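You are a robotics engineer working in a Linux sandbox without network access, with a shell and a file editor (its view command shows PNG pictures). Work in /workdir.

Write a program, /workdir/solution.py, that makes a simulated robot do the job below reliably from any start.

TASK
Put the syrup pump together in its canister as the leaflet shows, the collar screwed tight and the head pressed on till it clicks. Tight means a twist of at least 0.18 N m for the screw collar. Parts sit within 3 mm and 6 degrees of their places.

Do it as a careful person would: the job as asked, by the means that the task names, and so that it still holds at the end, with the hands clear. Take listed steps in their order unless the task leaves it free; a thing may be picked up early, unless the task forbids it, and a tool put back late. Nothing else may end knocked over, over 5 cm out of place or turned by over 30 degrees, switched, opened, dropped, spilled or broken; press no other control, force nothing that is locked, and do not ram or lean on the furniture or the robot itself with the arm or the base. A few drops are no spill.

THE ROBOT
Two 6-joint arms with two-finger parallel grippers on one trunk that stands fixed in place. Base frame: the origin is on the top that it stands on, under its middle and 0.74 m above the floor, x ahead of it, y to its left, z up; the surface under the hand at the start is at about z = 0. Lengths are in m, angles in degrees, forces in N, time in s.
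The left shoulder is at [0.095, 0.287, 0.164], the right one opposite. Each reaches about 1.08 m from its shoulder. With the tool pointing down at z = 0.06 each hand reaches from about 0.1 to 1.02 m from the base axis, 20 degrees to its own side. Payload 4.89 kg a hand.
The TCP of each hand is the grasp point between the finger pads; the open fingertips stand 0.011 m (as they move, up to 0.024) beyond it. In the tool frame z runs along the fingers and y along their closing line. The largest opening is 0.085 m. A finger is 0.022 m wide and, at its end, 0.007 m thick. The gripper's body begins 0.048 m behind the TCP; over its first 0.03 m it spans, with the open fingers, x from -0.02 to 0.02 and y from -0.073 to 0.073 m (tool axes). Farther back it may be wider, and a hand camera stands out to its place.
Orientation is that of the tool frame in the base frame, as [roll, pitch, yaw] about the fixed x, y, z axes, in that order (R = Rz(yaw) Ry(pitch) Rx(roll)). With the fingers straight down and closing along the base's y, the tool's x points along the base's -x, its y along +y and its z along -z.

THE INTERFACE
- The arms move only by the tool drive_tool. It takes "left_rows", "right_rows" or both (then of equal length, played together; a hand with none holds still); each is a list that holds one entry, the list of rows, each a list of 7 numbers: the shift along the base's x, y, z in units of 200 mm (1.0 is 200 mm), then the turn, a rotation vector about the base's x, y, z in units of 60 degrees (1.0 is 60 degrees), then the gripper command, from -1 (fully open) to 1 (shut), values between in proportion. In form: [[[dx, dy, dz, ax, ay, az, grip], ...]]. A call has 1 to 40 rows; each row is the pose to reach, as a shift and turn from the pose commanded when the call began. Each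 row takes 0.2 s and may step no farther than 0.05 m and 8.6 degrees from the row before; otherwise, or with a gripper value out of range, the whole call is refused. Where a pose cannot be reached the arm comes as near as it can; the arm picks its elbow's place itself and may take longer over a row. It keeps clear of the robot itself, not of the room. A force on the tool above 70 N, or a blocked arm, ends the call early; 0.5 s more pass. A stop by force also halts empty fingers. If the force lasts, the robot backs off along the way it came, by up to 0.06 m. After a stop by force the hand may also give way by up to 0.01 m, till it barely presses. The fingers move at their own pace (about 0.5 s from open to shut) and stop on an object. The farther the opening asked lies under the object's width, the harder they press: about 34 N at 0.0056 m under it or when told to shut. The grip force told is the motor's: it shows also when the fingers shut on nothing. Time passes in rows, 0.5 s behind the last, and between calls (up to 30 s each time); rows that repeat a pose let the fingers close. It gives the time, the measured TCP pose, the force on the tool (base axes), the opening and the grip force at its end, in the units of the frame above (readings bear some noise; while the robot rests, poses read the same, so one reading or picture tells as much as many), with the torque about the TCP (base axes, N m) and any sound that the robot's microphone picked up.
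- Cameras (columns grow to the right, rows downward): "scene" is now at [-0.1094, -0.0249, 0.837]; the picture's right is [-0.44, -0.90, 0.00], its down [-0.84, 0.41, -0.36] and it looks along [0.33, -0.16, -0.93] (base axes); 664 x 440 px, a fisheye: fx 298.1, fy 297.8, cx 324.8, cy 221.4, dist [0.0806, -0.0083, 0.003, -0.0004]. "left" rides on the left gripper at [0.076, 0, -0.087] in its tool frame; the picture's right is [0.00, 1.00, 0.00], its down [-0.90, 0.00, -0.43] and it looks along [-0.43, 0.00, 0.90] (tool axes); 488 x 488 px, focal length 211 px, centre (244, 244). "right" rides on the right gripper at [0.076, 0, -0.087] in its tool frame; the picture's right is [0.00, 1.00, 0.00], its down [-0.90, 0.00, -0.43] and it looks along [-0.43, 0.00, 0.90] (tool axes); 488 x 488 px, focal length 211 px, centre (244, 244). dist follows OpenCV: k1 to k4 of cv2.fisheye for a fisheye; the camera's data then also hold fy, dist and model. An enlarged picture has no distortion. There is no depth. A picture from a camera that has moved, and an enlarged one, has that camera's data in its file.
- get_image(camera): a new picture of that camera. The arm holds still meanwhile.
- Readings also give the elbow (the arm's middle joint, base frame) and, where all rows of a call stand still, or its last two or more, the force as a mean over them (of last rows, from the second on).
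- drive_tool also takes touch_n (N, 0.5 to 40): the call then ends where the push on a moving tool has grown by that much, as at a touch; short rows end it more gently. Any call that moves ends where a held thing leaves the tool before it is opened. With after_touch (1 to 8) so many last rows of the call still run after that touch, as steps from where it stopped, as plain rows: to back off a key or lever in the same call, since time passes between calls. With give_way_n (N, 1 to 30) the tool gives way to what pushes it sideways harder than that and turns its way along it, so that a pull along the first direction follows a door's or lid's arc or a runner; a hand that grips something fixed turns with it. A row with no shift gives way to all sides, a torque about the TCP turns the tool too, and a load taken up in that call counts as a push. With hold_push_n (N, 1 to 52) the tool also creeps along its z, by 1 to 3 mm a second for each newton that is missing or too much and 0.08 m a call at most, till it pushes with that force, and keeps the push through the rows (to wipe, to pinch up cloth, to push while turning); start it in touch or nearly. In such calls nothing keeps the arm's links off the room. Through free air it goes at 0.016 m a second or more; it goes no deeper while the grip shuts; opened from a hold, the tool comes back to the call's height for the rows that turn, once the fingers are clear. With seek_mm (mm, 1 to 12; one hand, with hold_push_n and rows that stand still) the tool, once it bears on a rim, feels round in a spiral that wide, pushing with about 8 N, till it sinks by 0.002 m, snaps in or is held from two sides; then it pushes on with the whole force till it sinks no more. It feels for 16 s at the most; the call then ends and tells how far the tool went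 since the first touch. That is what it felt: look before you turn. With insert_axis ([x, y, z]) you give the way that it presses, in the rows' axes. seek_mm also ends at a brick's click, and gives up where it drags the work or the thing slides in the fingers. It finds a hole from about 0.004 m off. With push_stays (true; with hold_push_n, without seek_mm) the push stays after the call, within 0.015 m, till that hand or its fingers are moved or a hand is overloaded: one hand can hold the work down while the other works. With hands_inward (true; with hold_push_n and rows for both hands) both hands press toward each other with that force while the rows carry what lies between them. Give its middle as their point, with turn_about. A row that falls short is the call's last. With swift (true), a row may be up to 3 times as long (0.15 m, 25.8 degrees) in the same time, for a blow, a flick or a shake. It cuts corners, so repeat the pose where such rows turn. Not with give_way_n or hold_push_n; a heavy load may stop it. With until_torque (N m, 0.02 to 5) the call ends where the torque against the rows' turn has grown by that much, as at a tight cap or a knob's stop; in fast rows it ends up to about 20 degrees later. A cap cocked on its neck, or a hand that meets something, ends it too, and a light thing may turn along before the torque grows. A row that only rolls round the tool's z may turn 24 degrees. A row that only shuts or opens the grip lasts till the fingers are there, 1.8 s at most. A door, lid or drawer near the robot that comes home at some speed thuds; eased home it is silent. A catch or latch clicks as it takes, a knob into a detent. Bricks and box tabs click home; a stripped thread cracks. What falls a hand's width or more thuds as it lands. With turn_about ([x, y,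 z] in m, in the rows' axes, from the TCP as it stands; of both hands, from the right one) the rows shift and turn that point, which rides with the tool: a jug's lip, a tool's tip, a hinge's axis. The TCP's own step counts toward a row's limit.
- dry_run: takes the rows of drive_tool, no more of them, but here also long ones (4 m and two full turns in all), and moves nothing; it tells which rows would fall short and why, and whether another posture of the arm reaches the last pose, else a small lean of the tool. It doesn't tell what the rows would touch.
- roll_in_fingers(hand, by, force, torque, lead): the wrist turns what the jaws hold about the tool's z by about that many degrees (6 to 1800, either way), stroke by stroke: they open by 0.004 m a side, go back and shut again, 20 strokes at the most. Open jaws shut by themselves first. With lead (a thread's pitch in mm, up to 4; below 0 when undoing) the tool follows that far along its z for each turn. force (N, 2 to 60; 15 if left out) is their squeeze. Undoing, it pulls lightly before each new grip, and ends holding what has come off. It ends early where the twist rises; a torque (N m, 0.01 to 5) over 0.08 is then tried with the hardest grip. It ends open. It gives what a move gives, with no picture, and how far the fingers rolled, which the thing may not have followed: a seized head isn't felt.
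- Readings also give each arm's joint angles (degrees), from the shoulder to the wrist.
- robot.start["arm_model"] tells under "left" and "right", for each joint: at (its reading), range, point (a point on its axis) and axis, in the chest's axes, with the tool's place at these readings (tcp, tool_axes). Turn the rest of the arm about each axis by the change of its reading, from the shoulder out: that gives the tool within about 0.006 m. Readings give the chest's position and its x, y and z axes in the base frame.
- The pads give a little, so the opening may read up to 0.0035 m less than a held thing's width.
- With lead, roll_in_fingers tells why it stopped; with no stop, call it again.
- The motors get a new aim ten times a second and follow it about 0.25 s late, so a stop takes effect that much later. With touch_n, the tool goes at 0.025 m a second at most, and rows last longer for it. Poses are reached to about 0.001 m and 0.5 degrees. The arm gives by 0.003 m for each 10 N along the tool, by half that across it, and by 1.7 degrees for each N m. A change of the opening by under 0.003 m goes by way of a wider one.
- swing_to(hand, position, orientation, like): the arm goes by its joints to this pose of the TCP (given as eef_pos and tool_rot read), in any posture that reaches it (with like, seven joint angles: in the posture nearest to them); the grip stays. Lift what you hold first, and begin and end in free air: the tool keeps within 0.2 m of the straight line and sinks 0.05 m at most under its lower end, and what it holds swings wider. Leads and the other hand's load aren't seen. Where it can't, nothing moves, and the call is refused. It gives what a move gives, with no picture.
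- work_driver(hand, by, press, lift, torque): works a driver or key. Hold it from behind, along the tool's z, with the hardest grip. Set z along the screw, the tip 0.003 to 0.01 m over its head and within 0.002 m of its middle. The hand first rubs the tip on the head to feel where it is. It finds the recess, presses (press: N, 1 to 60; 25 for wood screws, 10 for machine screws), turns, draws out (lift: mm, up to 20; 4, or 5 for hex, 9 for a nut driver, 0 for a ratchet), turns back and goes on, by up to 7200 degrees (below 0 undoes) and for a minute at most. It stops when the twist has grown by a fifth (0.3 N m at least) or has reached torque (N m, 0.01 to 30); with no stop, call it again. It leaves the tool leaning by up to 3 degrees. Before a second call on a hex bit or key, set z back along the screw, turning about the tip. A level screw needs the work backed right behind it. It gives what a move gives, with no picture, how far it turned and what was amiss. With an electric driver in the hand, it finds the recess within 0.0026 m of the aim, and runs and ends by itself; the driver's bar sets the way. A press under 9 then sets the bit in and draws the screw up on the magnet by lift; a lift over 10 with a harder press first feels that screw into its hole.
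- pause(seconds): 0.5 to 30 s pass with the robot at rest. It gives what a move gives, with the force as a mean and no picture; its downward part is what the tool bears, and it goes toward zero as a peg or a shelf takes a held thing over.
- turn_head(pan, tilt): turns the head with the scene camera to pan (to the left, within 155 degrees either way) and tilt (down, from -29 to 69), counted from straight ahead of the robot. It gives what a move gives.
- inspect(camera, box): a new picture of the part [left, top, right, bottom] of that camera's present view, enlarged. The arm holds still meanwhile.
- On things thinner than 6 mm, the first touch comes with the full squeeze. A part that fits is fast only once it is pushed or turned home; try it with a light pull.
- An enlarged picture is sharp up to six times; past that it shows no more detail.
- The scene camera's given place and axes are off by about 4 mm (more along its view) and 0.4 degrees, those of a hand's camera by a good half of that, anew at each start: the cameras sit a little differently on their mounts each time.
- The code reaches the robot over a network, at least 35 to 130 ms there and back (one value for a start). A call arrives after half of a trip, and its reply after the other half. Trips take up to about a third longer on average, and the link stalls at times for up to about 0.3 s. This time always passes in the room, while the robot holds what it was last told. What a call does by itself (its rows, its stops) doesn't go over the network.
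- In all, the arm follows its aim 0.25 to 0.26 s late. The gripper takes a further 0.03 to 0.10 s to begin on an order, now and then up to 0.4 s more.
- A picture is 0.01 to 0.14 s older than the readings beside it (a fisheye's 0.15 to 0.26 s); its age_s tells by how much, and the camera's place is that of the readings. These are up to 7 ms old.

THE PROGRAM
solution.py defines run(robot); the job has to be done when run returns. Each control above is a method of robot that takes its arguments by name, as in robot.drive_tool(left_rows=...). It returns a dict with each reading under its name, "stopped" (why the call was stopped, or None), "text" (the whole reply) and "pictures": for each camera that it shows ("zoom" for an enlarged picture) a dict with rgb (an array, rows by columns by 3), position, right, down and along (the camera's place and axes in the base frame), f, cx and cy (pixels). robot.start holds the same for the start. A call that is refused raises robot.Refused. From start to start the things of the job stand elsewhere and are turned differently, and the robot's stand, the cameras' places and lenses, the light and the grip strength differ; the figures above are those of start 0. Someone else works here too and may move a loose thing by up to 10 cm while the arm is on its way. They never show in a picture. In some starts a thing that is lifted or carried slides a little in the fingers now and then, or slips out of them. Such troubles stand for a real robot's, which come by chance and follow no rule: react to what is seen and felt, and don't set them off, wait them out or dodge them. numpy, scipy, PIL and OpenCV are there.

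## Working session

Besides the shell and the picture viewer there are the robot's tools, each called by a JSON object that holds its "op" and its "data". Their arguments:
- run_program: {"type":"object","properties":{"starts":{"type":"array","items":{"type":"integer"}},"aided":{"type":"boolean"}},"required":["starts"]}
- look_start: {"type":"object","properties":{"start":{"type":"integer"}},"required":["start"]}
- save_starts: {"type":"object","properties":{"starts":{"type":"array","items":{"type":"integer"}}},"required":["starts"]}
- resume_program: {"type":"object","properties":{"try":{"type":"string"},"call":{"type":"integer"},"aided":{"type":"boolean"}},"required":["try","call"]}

Start 0 reads:
time: 0.0
left_eef_pos: [0.6357, 0.4327, 0.3331]
left_tool_rot: [-180.0, 0.0, 180.0]
left_force: [1.0, 0.0, 0.3]
left_ft_torque: [0.02, -0.02, -0.01]
left_width: 0.0854
left_gripper_force: 0.0
left_joint angles: [-14.7, 9.2, 0.0, 82.0, 91.2, 90.0, -14.7]
left_elbow: [0.127, 0.4318, 0.5837]
right_eef_pos: [0.5772, -0.168, 0.2855]
right_tool_rot: [-180.0, 0.0, -180.0]
right_force: [-1.0, 0.2, 1.2]
right_ft_torque: [-0.01, 0.02, -0.02]
right_width: 0.0852
right_gripper_force: 0.0
right_joint angles: [12.5, 9.7, 0.0, 88.5, 98.2, 90.0, 12.5]
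right_elbow: [0.1259, -0.3983, 0.582]
chest position: [0.0, 0.0001, 0.1641]
chest axes: [[1.0, 0.0, 0.0], [0.0, 1.0, 0.0], [0.0, 0.0, 1.0]]
head pan, tilt: [-26.2, 68.8]
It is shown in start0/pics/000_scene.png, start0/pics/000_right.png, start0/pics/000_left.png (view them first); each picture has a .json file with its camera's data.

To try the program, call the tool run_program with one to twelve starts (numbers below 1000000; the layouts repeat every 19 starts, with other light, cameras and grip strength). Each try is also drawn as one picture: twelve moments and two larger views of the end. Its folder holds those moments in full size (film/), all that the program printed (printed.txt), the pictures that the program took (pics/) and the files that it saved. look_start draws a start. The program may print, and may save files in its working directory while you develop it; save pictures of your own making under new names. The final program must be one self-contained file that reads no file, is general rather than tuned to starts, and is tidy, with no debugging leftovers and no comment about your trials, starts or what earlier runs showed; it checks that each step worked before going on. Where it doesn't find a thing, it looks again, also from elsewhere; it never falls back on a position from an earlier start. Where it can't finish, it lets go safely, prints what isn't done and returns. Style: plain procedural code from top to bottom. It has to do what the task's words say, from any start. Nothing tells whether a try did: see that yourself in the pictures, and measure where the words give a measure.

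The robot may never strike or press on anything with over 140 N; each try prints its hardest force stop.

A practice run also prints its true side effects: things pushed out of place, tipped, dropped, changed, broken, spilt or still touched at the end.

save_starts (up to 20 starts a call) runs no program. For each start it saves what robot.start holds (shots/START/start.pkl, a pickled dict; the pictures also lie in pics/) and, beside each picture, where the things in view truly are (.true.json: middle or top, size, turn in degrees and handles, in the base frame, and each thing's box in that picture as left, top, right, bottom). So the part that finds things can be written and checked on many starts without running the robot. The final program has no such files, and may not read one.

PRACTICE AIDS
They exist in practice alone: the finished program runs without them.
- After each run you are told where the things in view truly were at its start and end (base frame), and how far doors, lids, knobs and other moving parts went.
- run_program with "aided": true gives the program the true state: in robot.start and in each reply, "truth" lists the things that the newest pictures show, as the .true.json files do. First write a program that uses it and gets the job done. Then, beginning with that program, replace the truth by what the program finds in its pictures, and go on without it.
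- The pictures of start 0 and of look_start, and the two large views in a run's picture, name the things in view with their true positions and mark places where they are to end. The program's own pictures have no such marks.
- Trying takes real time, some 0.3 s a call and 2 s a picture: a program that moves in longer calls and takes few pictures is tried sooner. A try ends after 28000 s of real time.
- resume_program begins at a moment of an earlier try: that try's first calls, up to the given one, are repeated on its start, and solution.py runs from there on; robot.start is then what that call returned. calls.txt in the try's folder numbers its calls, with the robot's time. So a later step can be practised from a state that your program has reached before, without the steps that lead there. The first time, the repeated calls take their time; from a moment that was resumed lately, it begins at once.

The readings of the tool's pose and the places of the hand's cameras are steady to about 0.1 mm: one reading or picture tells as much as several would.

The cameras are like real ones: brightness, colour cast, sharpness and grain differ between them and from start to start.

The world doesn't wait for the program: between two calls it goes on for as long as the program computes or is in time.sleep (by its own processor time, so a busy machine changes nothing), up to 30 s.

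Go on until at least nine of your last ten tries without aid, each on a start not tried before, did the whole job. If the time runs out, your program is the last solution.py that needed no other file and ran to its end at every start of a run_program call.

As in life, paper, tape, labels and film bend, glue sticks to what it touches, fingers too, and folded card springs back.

```bash
cd /workdir; ls -laR . | head -50; cat start0/pics/*.json; nproc; python -V
```

```text
.:
total 16
drwxr-xr-x  4 agent agent 4096 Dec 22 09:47 .
drwxr-xr-x 22 root  root  4096 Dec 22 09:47 ..
drwxr-xr-x  2 agent agent 4096 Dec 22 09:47 pics
drwxr-xr-x  3 agent agent 4096 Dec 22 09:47 start0

./pics:
total 8
drwxr-xr-x 2 agent agent 4096 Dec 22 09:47 .
drwxr-xr-x 4 agent agent 4096 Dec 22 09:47 ..

./start0:
total 12
drwxr-xr-x 3 agent agent 4096 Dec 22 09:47 .
drwxr-xr-x 4 agent agent 4096 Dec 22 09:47 ..
drwxr-xr-x 2 agent agent 4096 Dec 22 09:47 pics

./start0/pics:
total 976
drwxr-xr-x 2 agent agent   4096 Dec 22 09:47 .
drwxr-xr-x 3 agent agent   4096 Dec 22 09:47 ..
-rw-r--r-- 1 agent agent    196 Jan  1  1970 000_left.json
-rw-r--r-- 1 agent agent 288267 Jan  1  1970 000_left.png
-rw-r--r-- 1 agent agent    193 Jan  1  1970 000_right.json
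-rw-r--r-- 1 agent agent 293082 Jan  1  1970 000_right.png
-rw-r--r-- 1 agent agent    275 Jan  1  1970 000_scene.json
-rw-r--r-- 1 agent agent 390323 Jan  1  1970 000_scene.png
{"position": [0.5595, 0.4329, 0.4193], "right": [0.0007, 1.0, 0.0002], "down": [0.9028, -0.0008, 0.4301], "along": [0.4301, -0.0002, -0.9028], "f": 211.1, "cx": 244.0, "cy": 244.0, "age_s": 0.031}{"position": [0.502, -0.1685, 0.3714], "right": [0.0006, 1.0, 0.0002], "down": [0.9027, -0.0006, 0.4302], "along": [0.4302, -0.0, -0.9027], "f": 211.1, "cx": 244.0, "cy": 244.0, "age_s": 0.045}{"position": [-0.1094, -0.0249, 0.837], "right": [-0.4418, -0.8971, 0.0], "down": [-0.8362, 0.4118, -0.3624], "along": [0.3251, -0.1601, -0.932], "f": 298.1, "cx": 324.8, "cy": 221.4, "fy": 297.8, "dist": [0.0806, -0.0083, 0.003, -0.0004], "model": "fisheye", "age_s": 0.196}2
Python 3.13.15
```

View /workdir/start0/pics/000_scene.png

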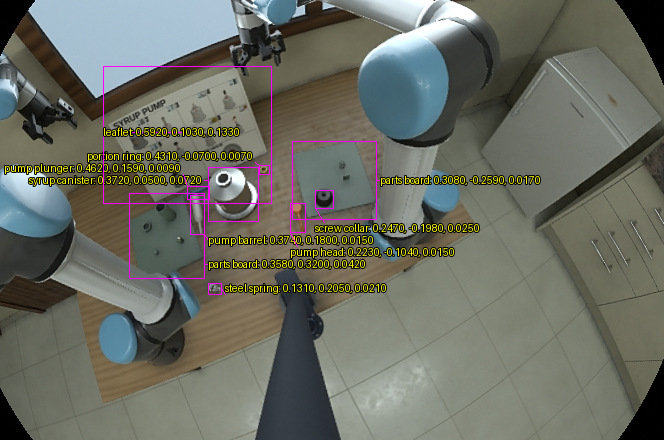

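View /workdir/start0/pics/000_right.png

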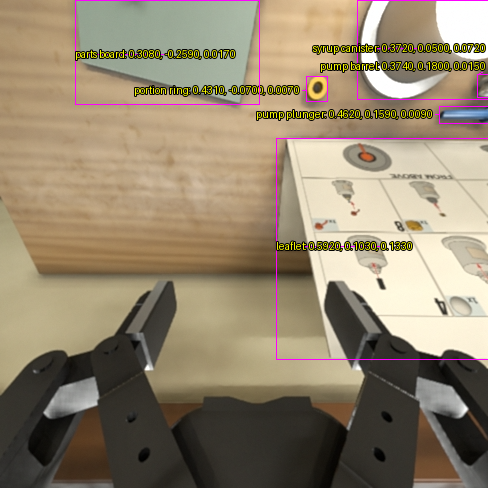

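View /workdir/start0/pics/000_left.png

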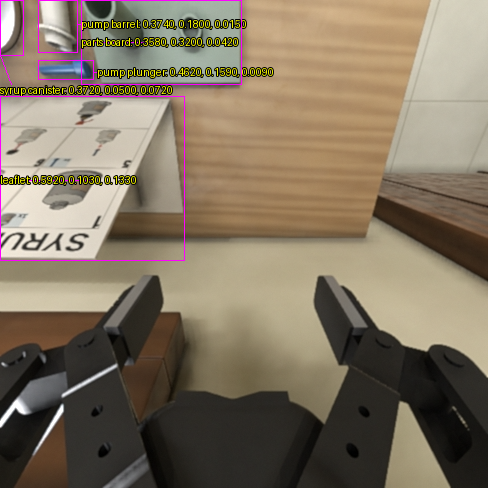

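{"op": "save_starts", "data": {"starts": [0,1,2,3,4,5,6,7,8,9,10,11,12,13,14,15,16,17,18]}}

```text
shots/0: start.pkl, pics/000_scene.true.json, pics/000_right.true.json, pics/000_left.true.json
shots/1: start.pkl, pics/000_scene.true.json, pics/000_right.true.json, pics/000_left.true.json
shots/2: start.pkl, pics/000_scene.true.json, pics/000_right.true.json, pics/000_left.true.json
shots/3: start.pkl, pics/000_scene.true.json, pics/000_right.true.json, pics/000_left.true.json
shots/4: start.pkl, pics/000_scene.true.json, pics/000_right.true.json, pics/000_left.true.json
shots/5: start.pkl, pics/000_scene.true.json, pics/000_right.true.json, pics/000_left.true.json
shots/6: start.pkl, pics/000_scene.true.json, pics/000_right.true.json, pics/000_left.true.json
shots/7: start.pkl, pics/000_scene.true.json, pics/000_right.true.json, pics/000_left.true.json
shots/8: start.pkl, pics/000_scene.true.json, pics/000_right.true.json, pics/000_left.true.json
shots/9: start.pkl, pics/000_scene.true.json, pics/000_right.true.json, pics/000_left.true.json
shots/10: start.pkl, pics/000_scene.true.json, pics/000_right.true.json, pics/000_left.true.json
shots/11: start.pkl, pics/000_scene.true.json, pics/000_right.true.json, pics/000_left.true.json
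shots/12: start.pkl, pics/000_scene.true.json, pics/000_right.true.json, pics/000_left.true.json
shots/13: start.pkl, pics/000_scene.true.json, pics/000_right.true.json, pics/000_left.true.json
shots/14: start.pkl, pics/000_scene.true.json, pics/000_right.true.json, pics/000_left.true.json
shots/15: start.pkl, pics/000_scene.true.json, pics/000_right.true.json, pics/000_left.true.json
shots/16: start.pkl, pics/000_scene.true.json, pics/000_right.true.json, pics/000_left.true.json
shots/17: start.pkl, pics/000_scene.true.json, pics/000_right.true.json, pics/000_left.true.json
shots/18: start.pkl, pics/000_scene.true.json, pics/000_right.true.json, pics/000_left.true.json
```

```bash
cd /workdir; cat > solution.py <<'EOF'
import numpy as np
def run(robot):
    s = robot.start
    for k,v in s.items():
        if k!='pictures': print(k, v)
    r = robot.inspect(camera="scene", box=[100,60,275,210])
    print(r.keys()); print(r['text'])
    r = robot.inspect(camera="scene", box=[105,80,195,160])
    r = robot.inspect(camera="scene", box=[175,60,265,140])
    r = robot.inspect(camera="scene", box=[120,125,210,205])
    r = robot.inspect(camera="scene", box=[185,100,275,180])
    r = robot.inspect(camera="scene", box=[180,150,280,240])
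    r = robot.inspect(camera="scene", box=[280,135,390,245])
    r = robot.inspect(camera="scene", box=[120,190,230,300])
    print({k:(v if k!='rgb' else v.shape) for k,v in r['pictures']['zoom'].items()})
EOF
```

```text
(no output)
```

{"op": "run_program", "data": {"starts": [0], "aided": true}}

```text
start 0: the program ran to its end; ended at 0 s after 8 calls; force stops 0; side effects: none; picture: runs/002_start0/film.png
truly, at the start (base frame, m): syrup canister middle [0.372, 0.05, 0.072], turned -165.0 degrees; pump barrel middle [0.374, 0.18, 0.015], turned 80.0 degrees; steel spring middle [0.131, 0.205, 0.021], turned 9.0 degrees; pump plunger middle [0.462, 0.159, 0.009], turned -178.0 degrees; portion ring middle [0.431, -0.07, 0.007], turned 164.0 degrees; screw collar middle [0.247, -0.198, 0.025], turned 158.0 degrees; pump head middle [0.223, -0.104, 0.015], turned -99.0 degrees; leaflet middle [0.592, 0.103, 0.133], turned -91.0 degrees; parts board middle [0.308, -0.259, 0.017], turned -102.0 degrees; parts board middle [0.358, 0.32, 0.042], turned -90.0 degrees
truly, at the end (base frame, m): syrup canister middle [0.372, 0.05, 0.072], turned -165.0 degrees; pump barrel middle [0.374, 0.18, 0.015], turned 80.0 degrees; valve ball middle [0.318, 0.26, 0.027], turned -90.0 degrees; steel spring middle [0.131, 0.205, 0.021], turned 9.0 degrees; pump plunger middle [0.462, 0.159, 0.009], turned -178.0 degrees; portion ring middle [0.431, -0.07, 0.007], turned 164.0 degrees; screw collar middle [0.247, -0.198, 0.025], turned 158.0 degrees; pump head middle [0.223, -0.104, 0.015], turned -99.0 degrees; leaflet middle [0.592, 0.103, 0.133], turned -91.0 degrees; parts board middle [0.308, -0.259, 0.017], turned -102.0 degrees; parts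 board middle [0.358, 0.32, 0.042], turned -90.0 degrees
re': [0.247, -0.198, 0.025], 'size': [0.052, 0.052, 0.033], 'yaw': 158.0, 'tilt': 0, 'foot_top_z': [0.008, 0.041]}, {'name': 'pump head', 'centre': [0.223, -0.104, 0.015], 'size': [0.036, 0.094, 0.029], 'yaw': -99.0, 'tilt': 0, 'foot_top_z': [0.0, 0.029]}, {'name': 'leaflet', 'centre': [0.592, 0.103, 0.133], 'size': [0.42, 0.193, 0.265], 'yaw': -91.0, 'tilt': 0, 'foot_top_z': [0.0, 0.265]}, {'name': 'parts board', 'centre': [0.308, -0.259, 0.017], 'size': [0.22, 0.24, 0.034], 'yaw': -102.0, 'tilt': 0, 'foot_top_z': [0.0, 0.034]}, {'name': 'parts board', 'centre': [0.358, 0.32, 0.042], 'size': [0.22, 0.24, 0.083], 'yaw': -90.0, 'tilt': 0, 'foot_top_z': [0.0, 0.083]}]
arm_model {'left': {'at': [-14.73, 9.23, 0.0, 81.99, 91.22, 90.0, -14.74], 'range': [[-170.0, 170.0], [-95.0, 112.0], [0.0, 0.0], [2.0, 164.0], [-66.0, 273.0], [-170.0, 170.0], [-175.0, 175.0]], 'point': [[0.06, 0.42, 0.0], [0.0951, 0.2865, 0.0], [0.0951, 0.2865, 0.0], [0.1277, 0.4306, 0.4195], [0.5067, 0.5303, 0.4112], [0.539, 0.4074, 0.4112], [0.6357, 0.4329, 0.3112]], 'axis': [[0.0, 0.0, -1.0], [-0.2543, 0.9671, 0.0], [0.0, 0.0, 0.0], [-0.2543, 0.9671, 0.0], [0.2543, -0.9671, 0.0], [0.9671, 0.2543, 0.0], [0.0, 0.0001, 1.0]], 'slides': [False, False, False, False, False, False, False], 'tcp': [0.6357, 0.4328, 0.1691], 'tool_axes': [[-1.0, 0.0, 0.0], [0.0, 1.0, -0.0001], [0.0, -0.0001, -1.0]]}, 'right': {'at': [12.5, 9.66, 0.0, 88.49, 98.16, 90.0, 12.5], 'range': [[-170.0, 170.0], [-95.0, 112.0], [0.0, 0.0], [2.0, 164.0], [-66.0, 273.0], [-170.0, 170.0], [-175.0, 175.0]], 'point': [[0.06, -0.42, 0.0], [0.0301, -0.2853, 0.0], [0.0301, -0.2853, 0.0], [0.1281, -0.3977, 0.419], [0.507, -0.3137, 0.3635], [0.4795, -0.1897, 0.3635], [0.5771, -0.1681, 0.2635]],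 'axis': [[0.0, 0.0, 1.0], [-0.2164, 0.9763, 0.0], [0.0, 0.0, 0.0], [-0.2164, 0.9763, 0.0], [0.2164, -0.9763, 0.0], [-0.9763, -0.2164, -0.0002], [0.0002, 0.0001, -1.0]], 'slides': [False, False, False, False, False, False, False], 'tcp': [0.5772, -0.1681, 0.1214], 'tool_axes': [[-1.0, 0.0, -0.0002], [0.0, 1.0, 0.0001], [0.0002, 0.0001, -1.0]]}}
dict_keys(['stopped', 'text', '2.75 times; it has an f, cx and cy of its own', 'truth', 'pictures'])
2.75 times; it has an f, cx and cy of its own
{'position': array([-0.1094, -0.0249,  0.837 ]), 'right': array([-0.4418, -0.8971,  0.    ]), 'down': array([-0.8362,  0.4118, -0.3624]), 'along': array([ 0.3251, -0.1601, -0.932 ]), 'f': 1404.8, 'cx': 1123.3, 'cy': 200.7, 'age_s': 0.184, 'rgb': (664, 664, 3)}
```

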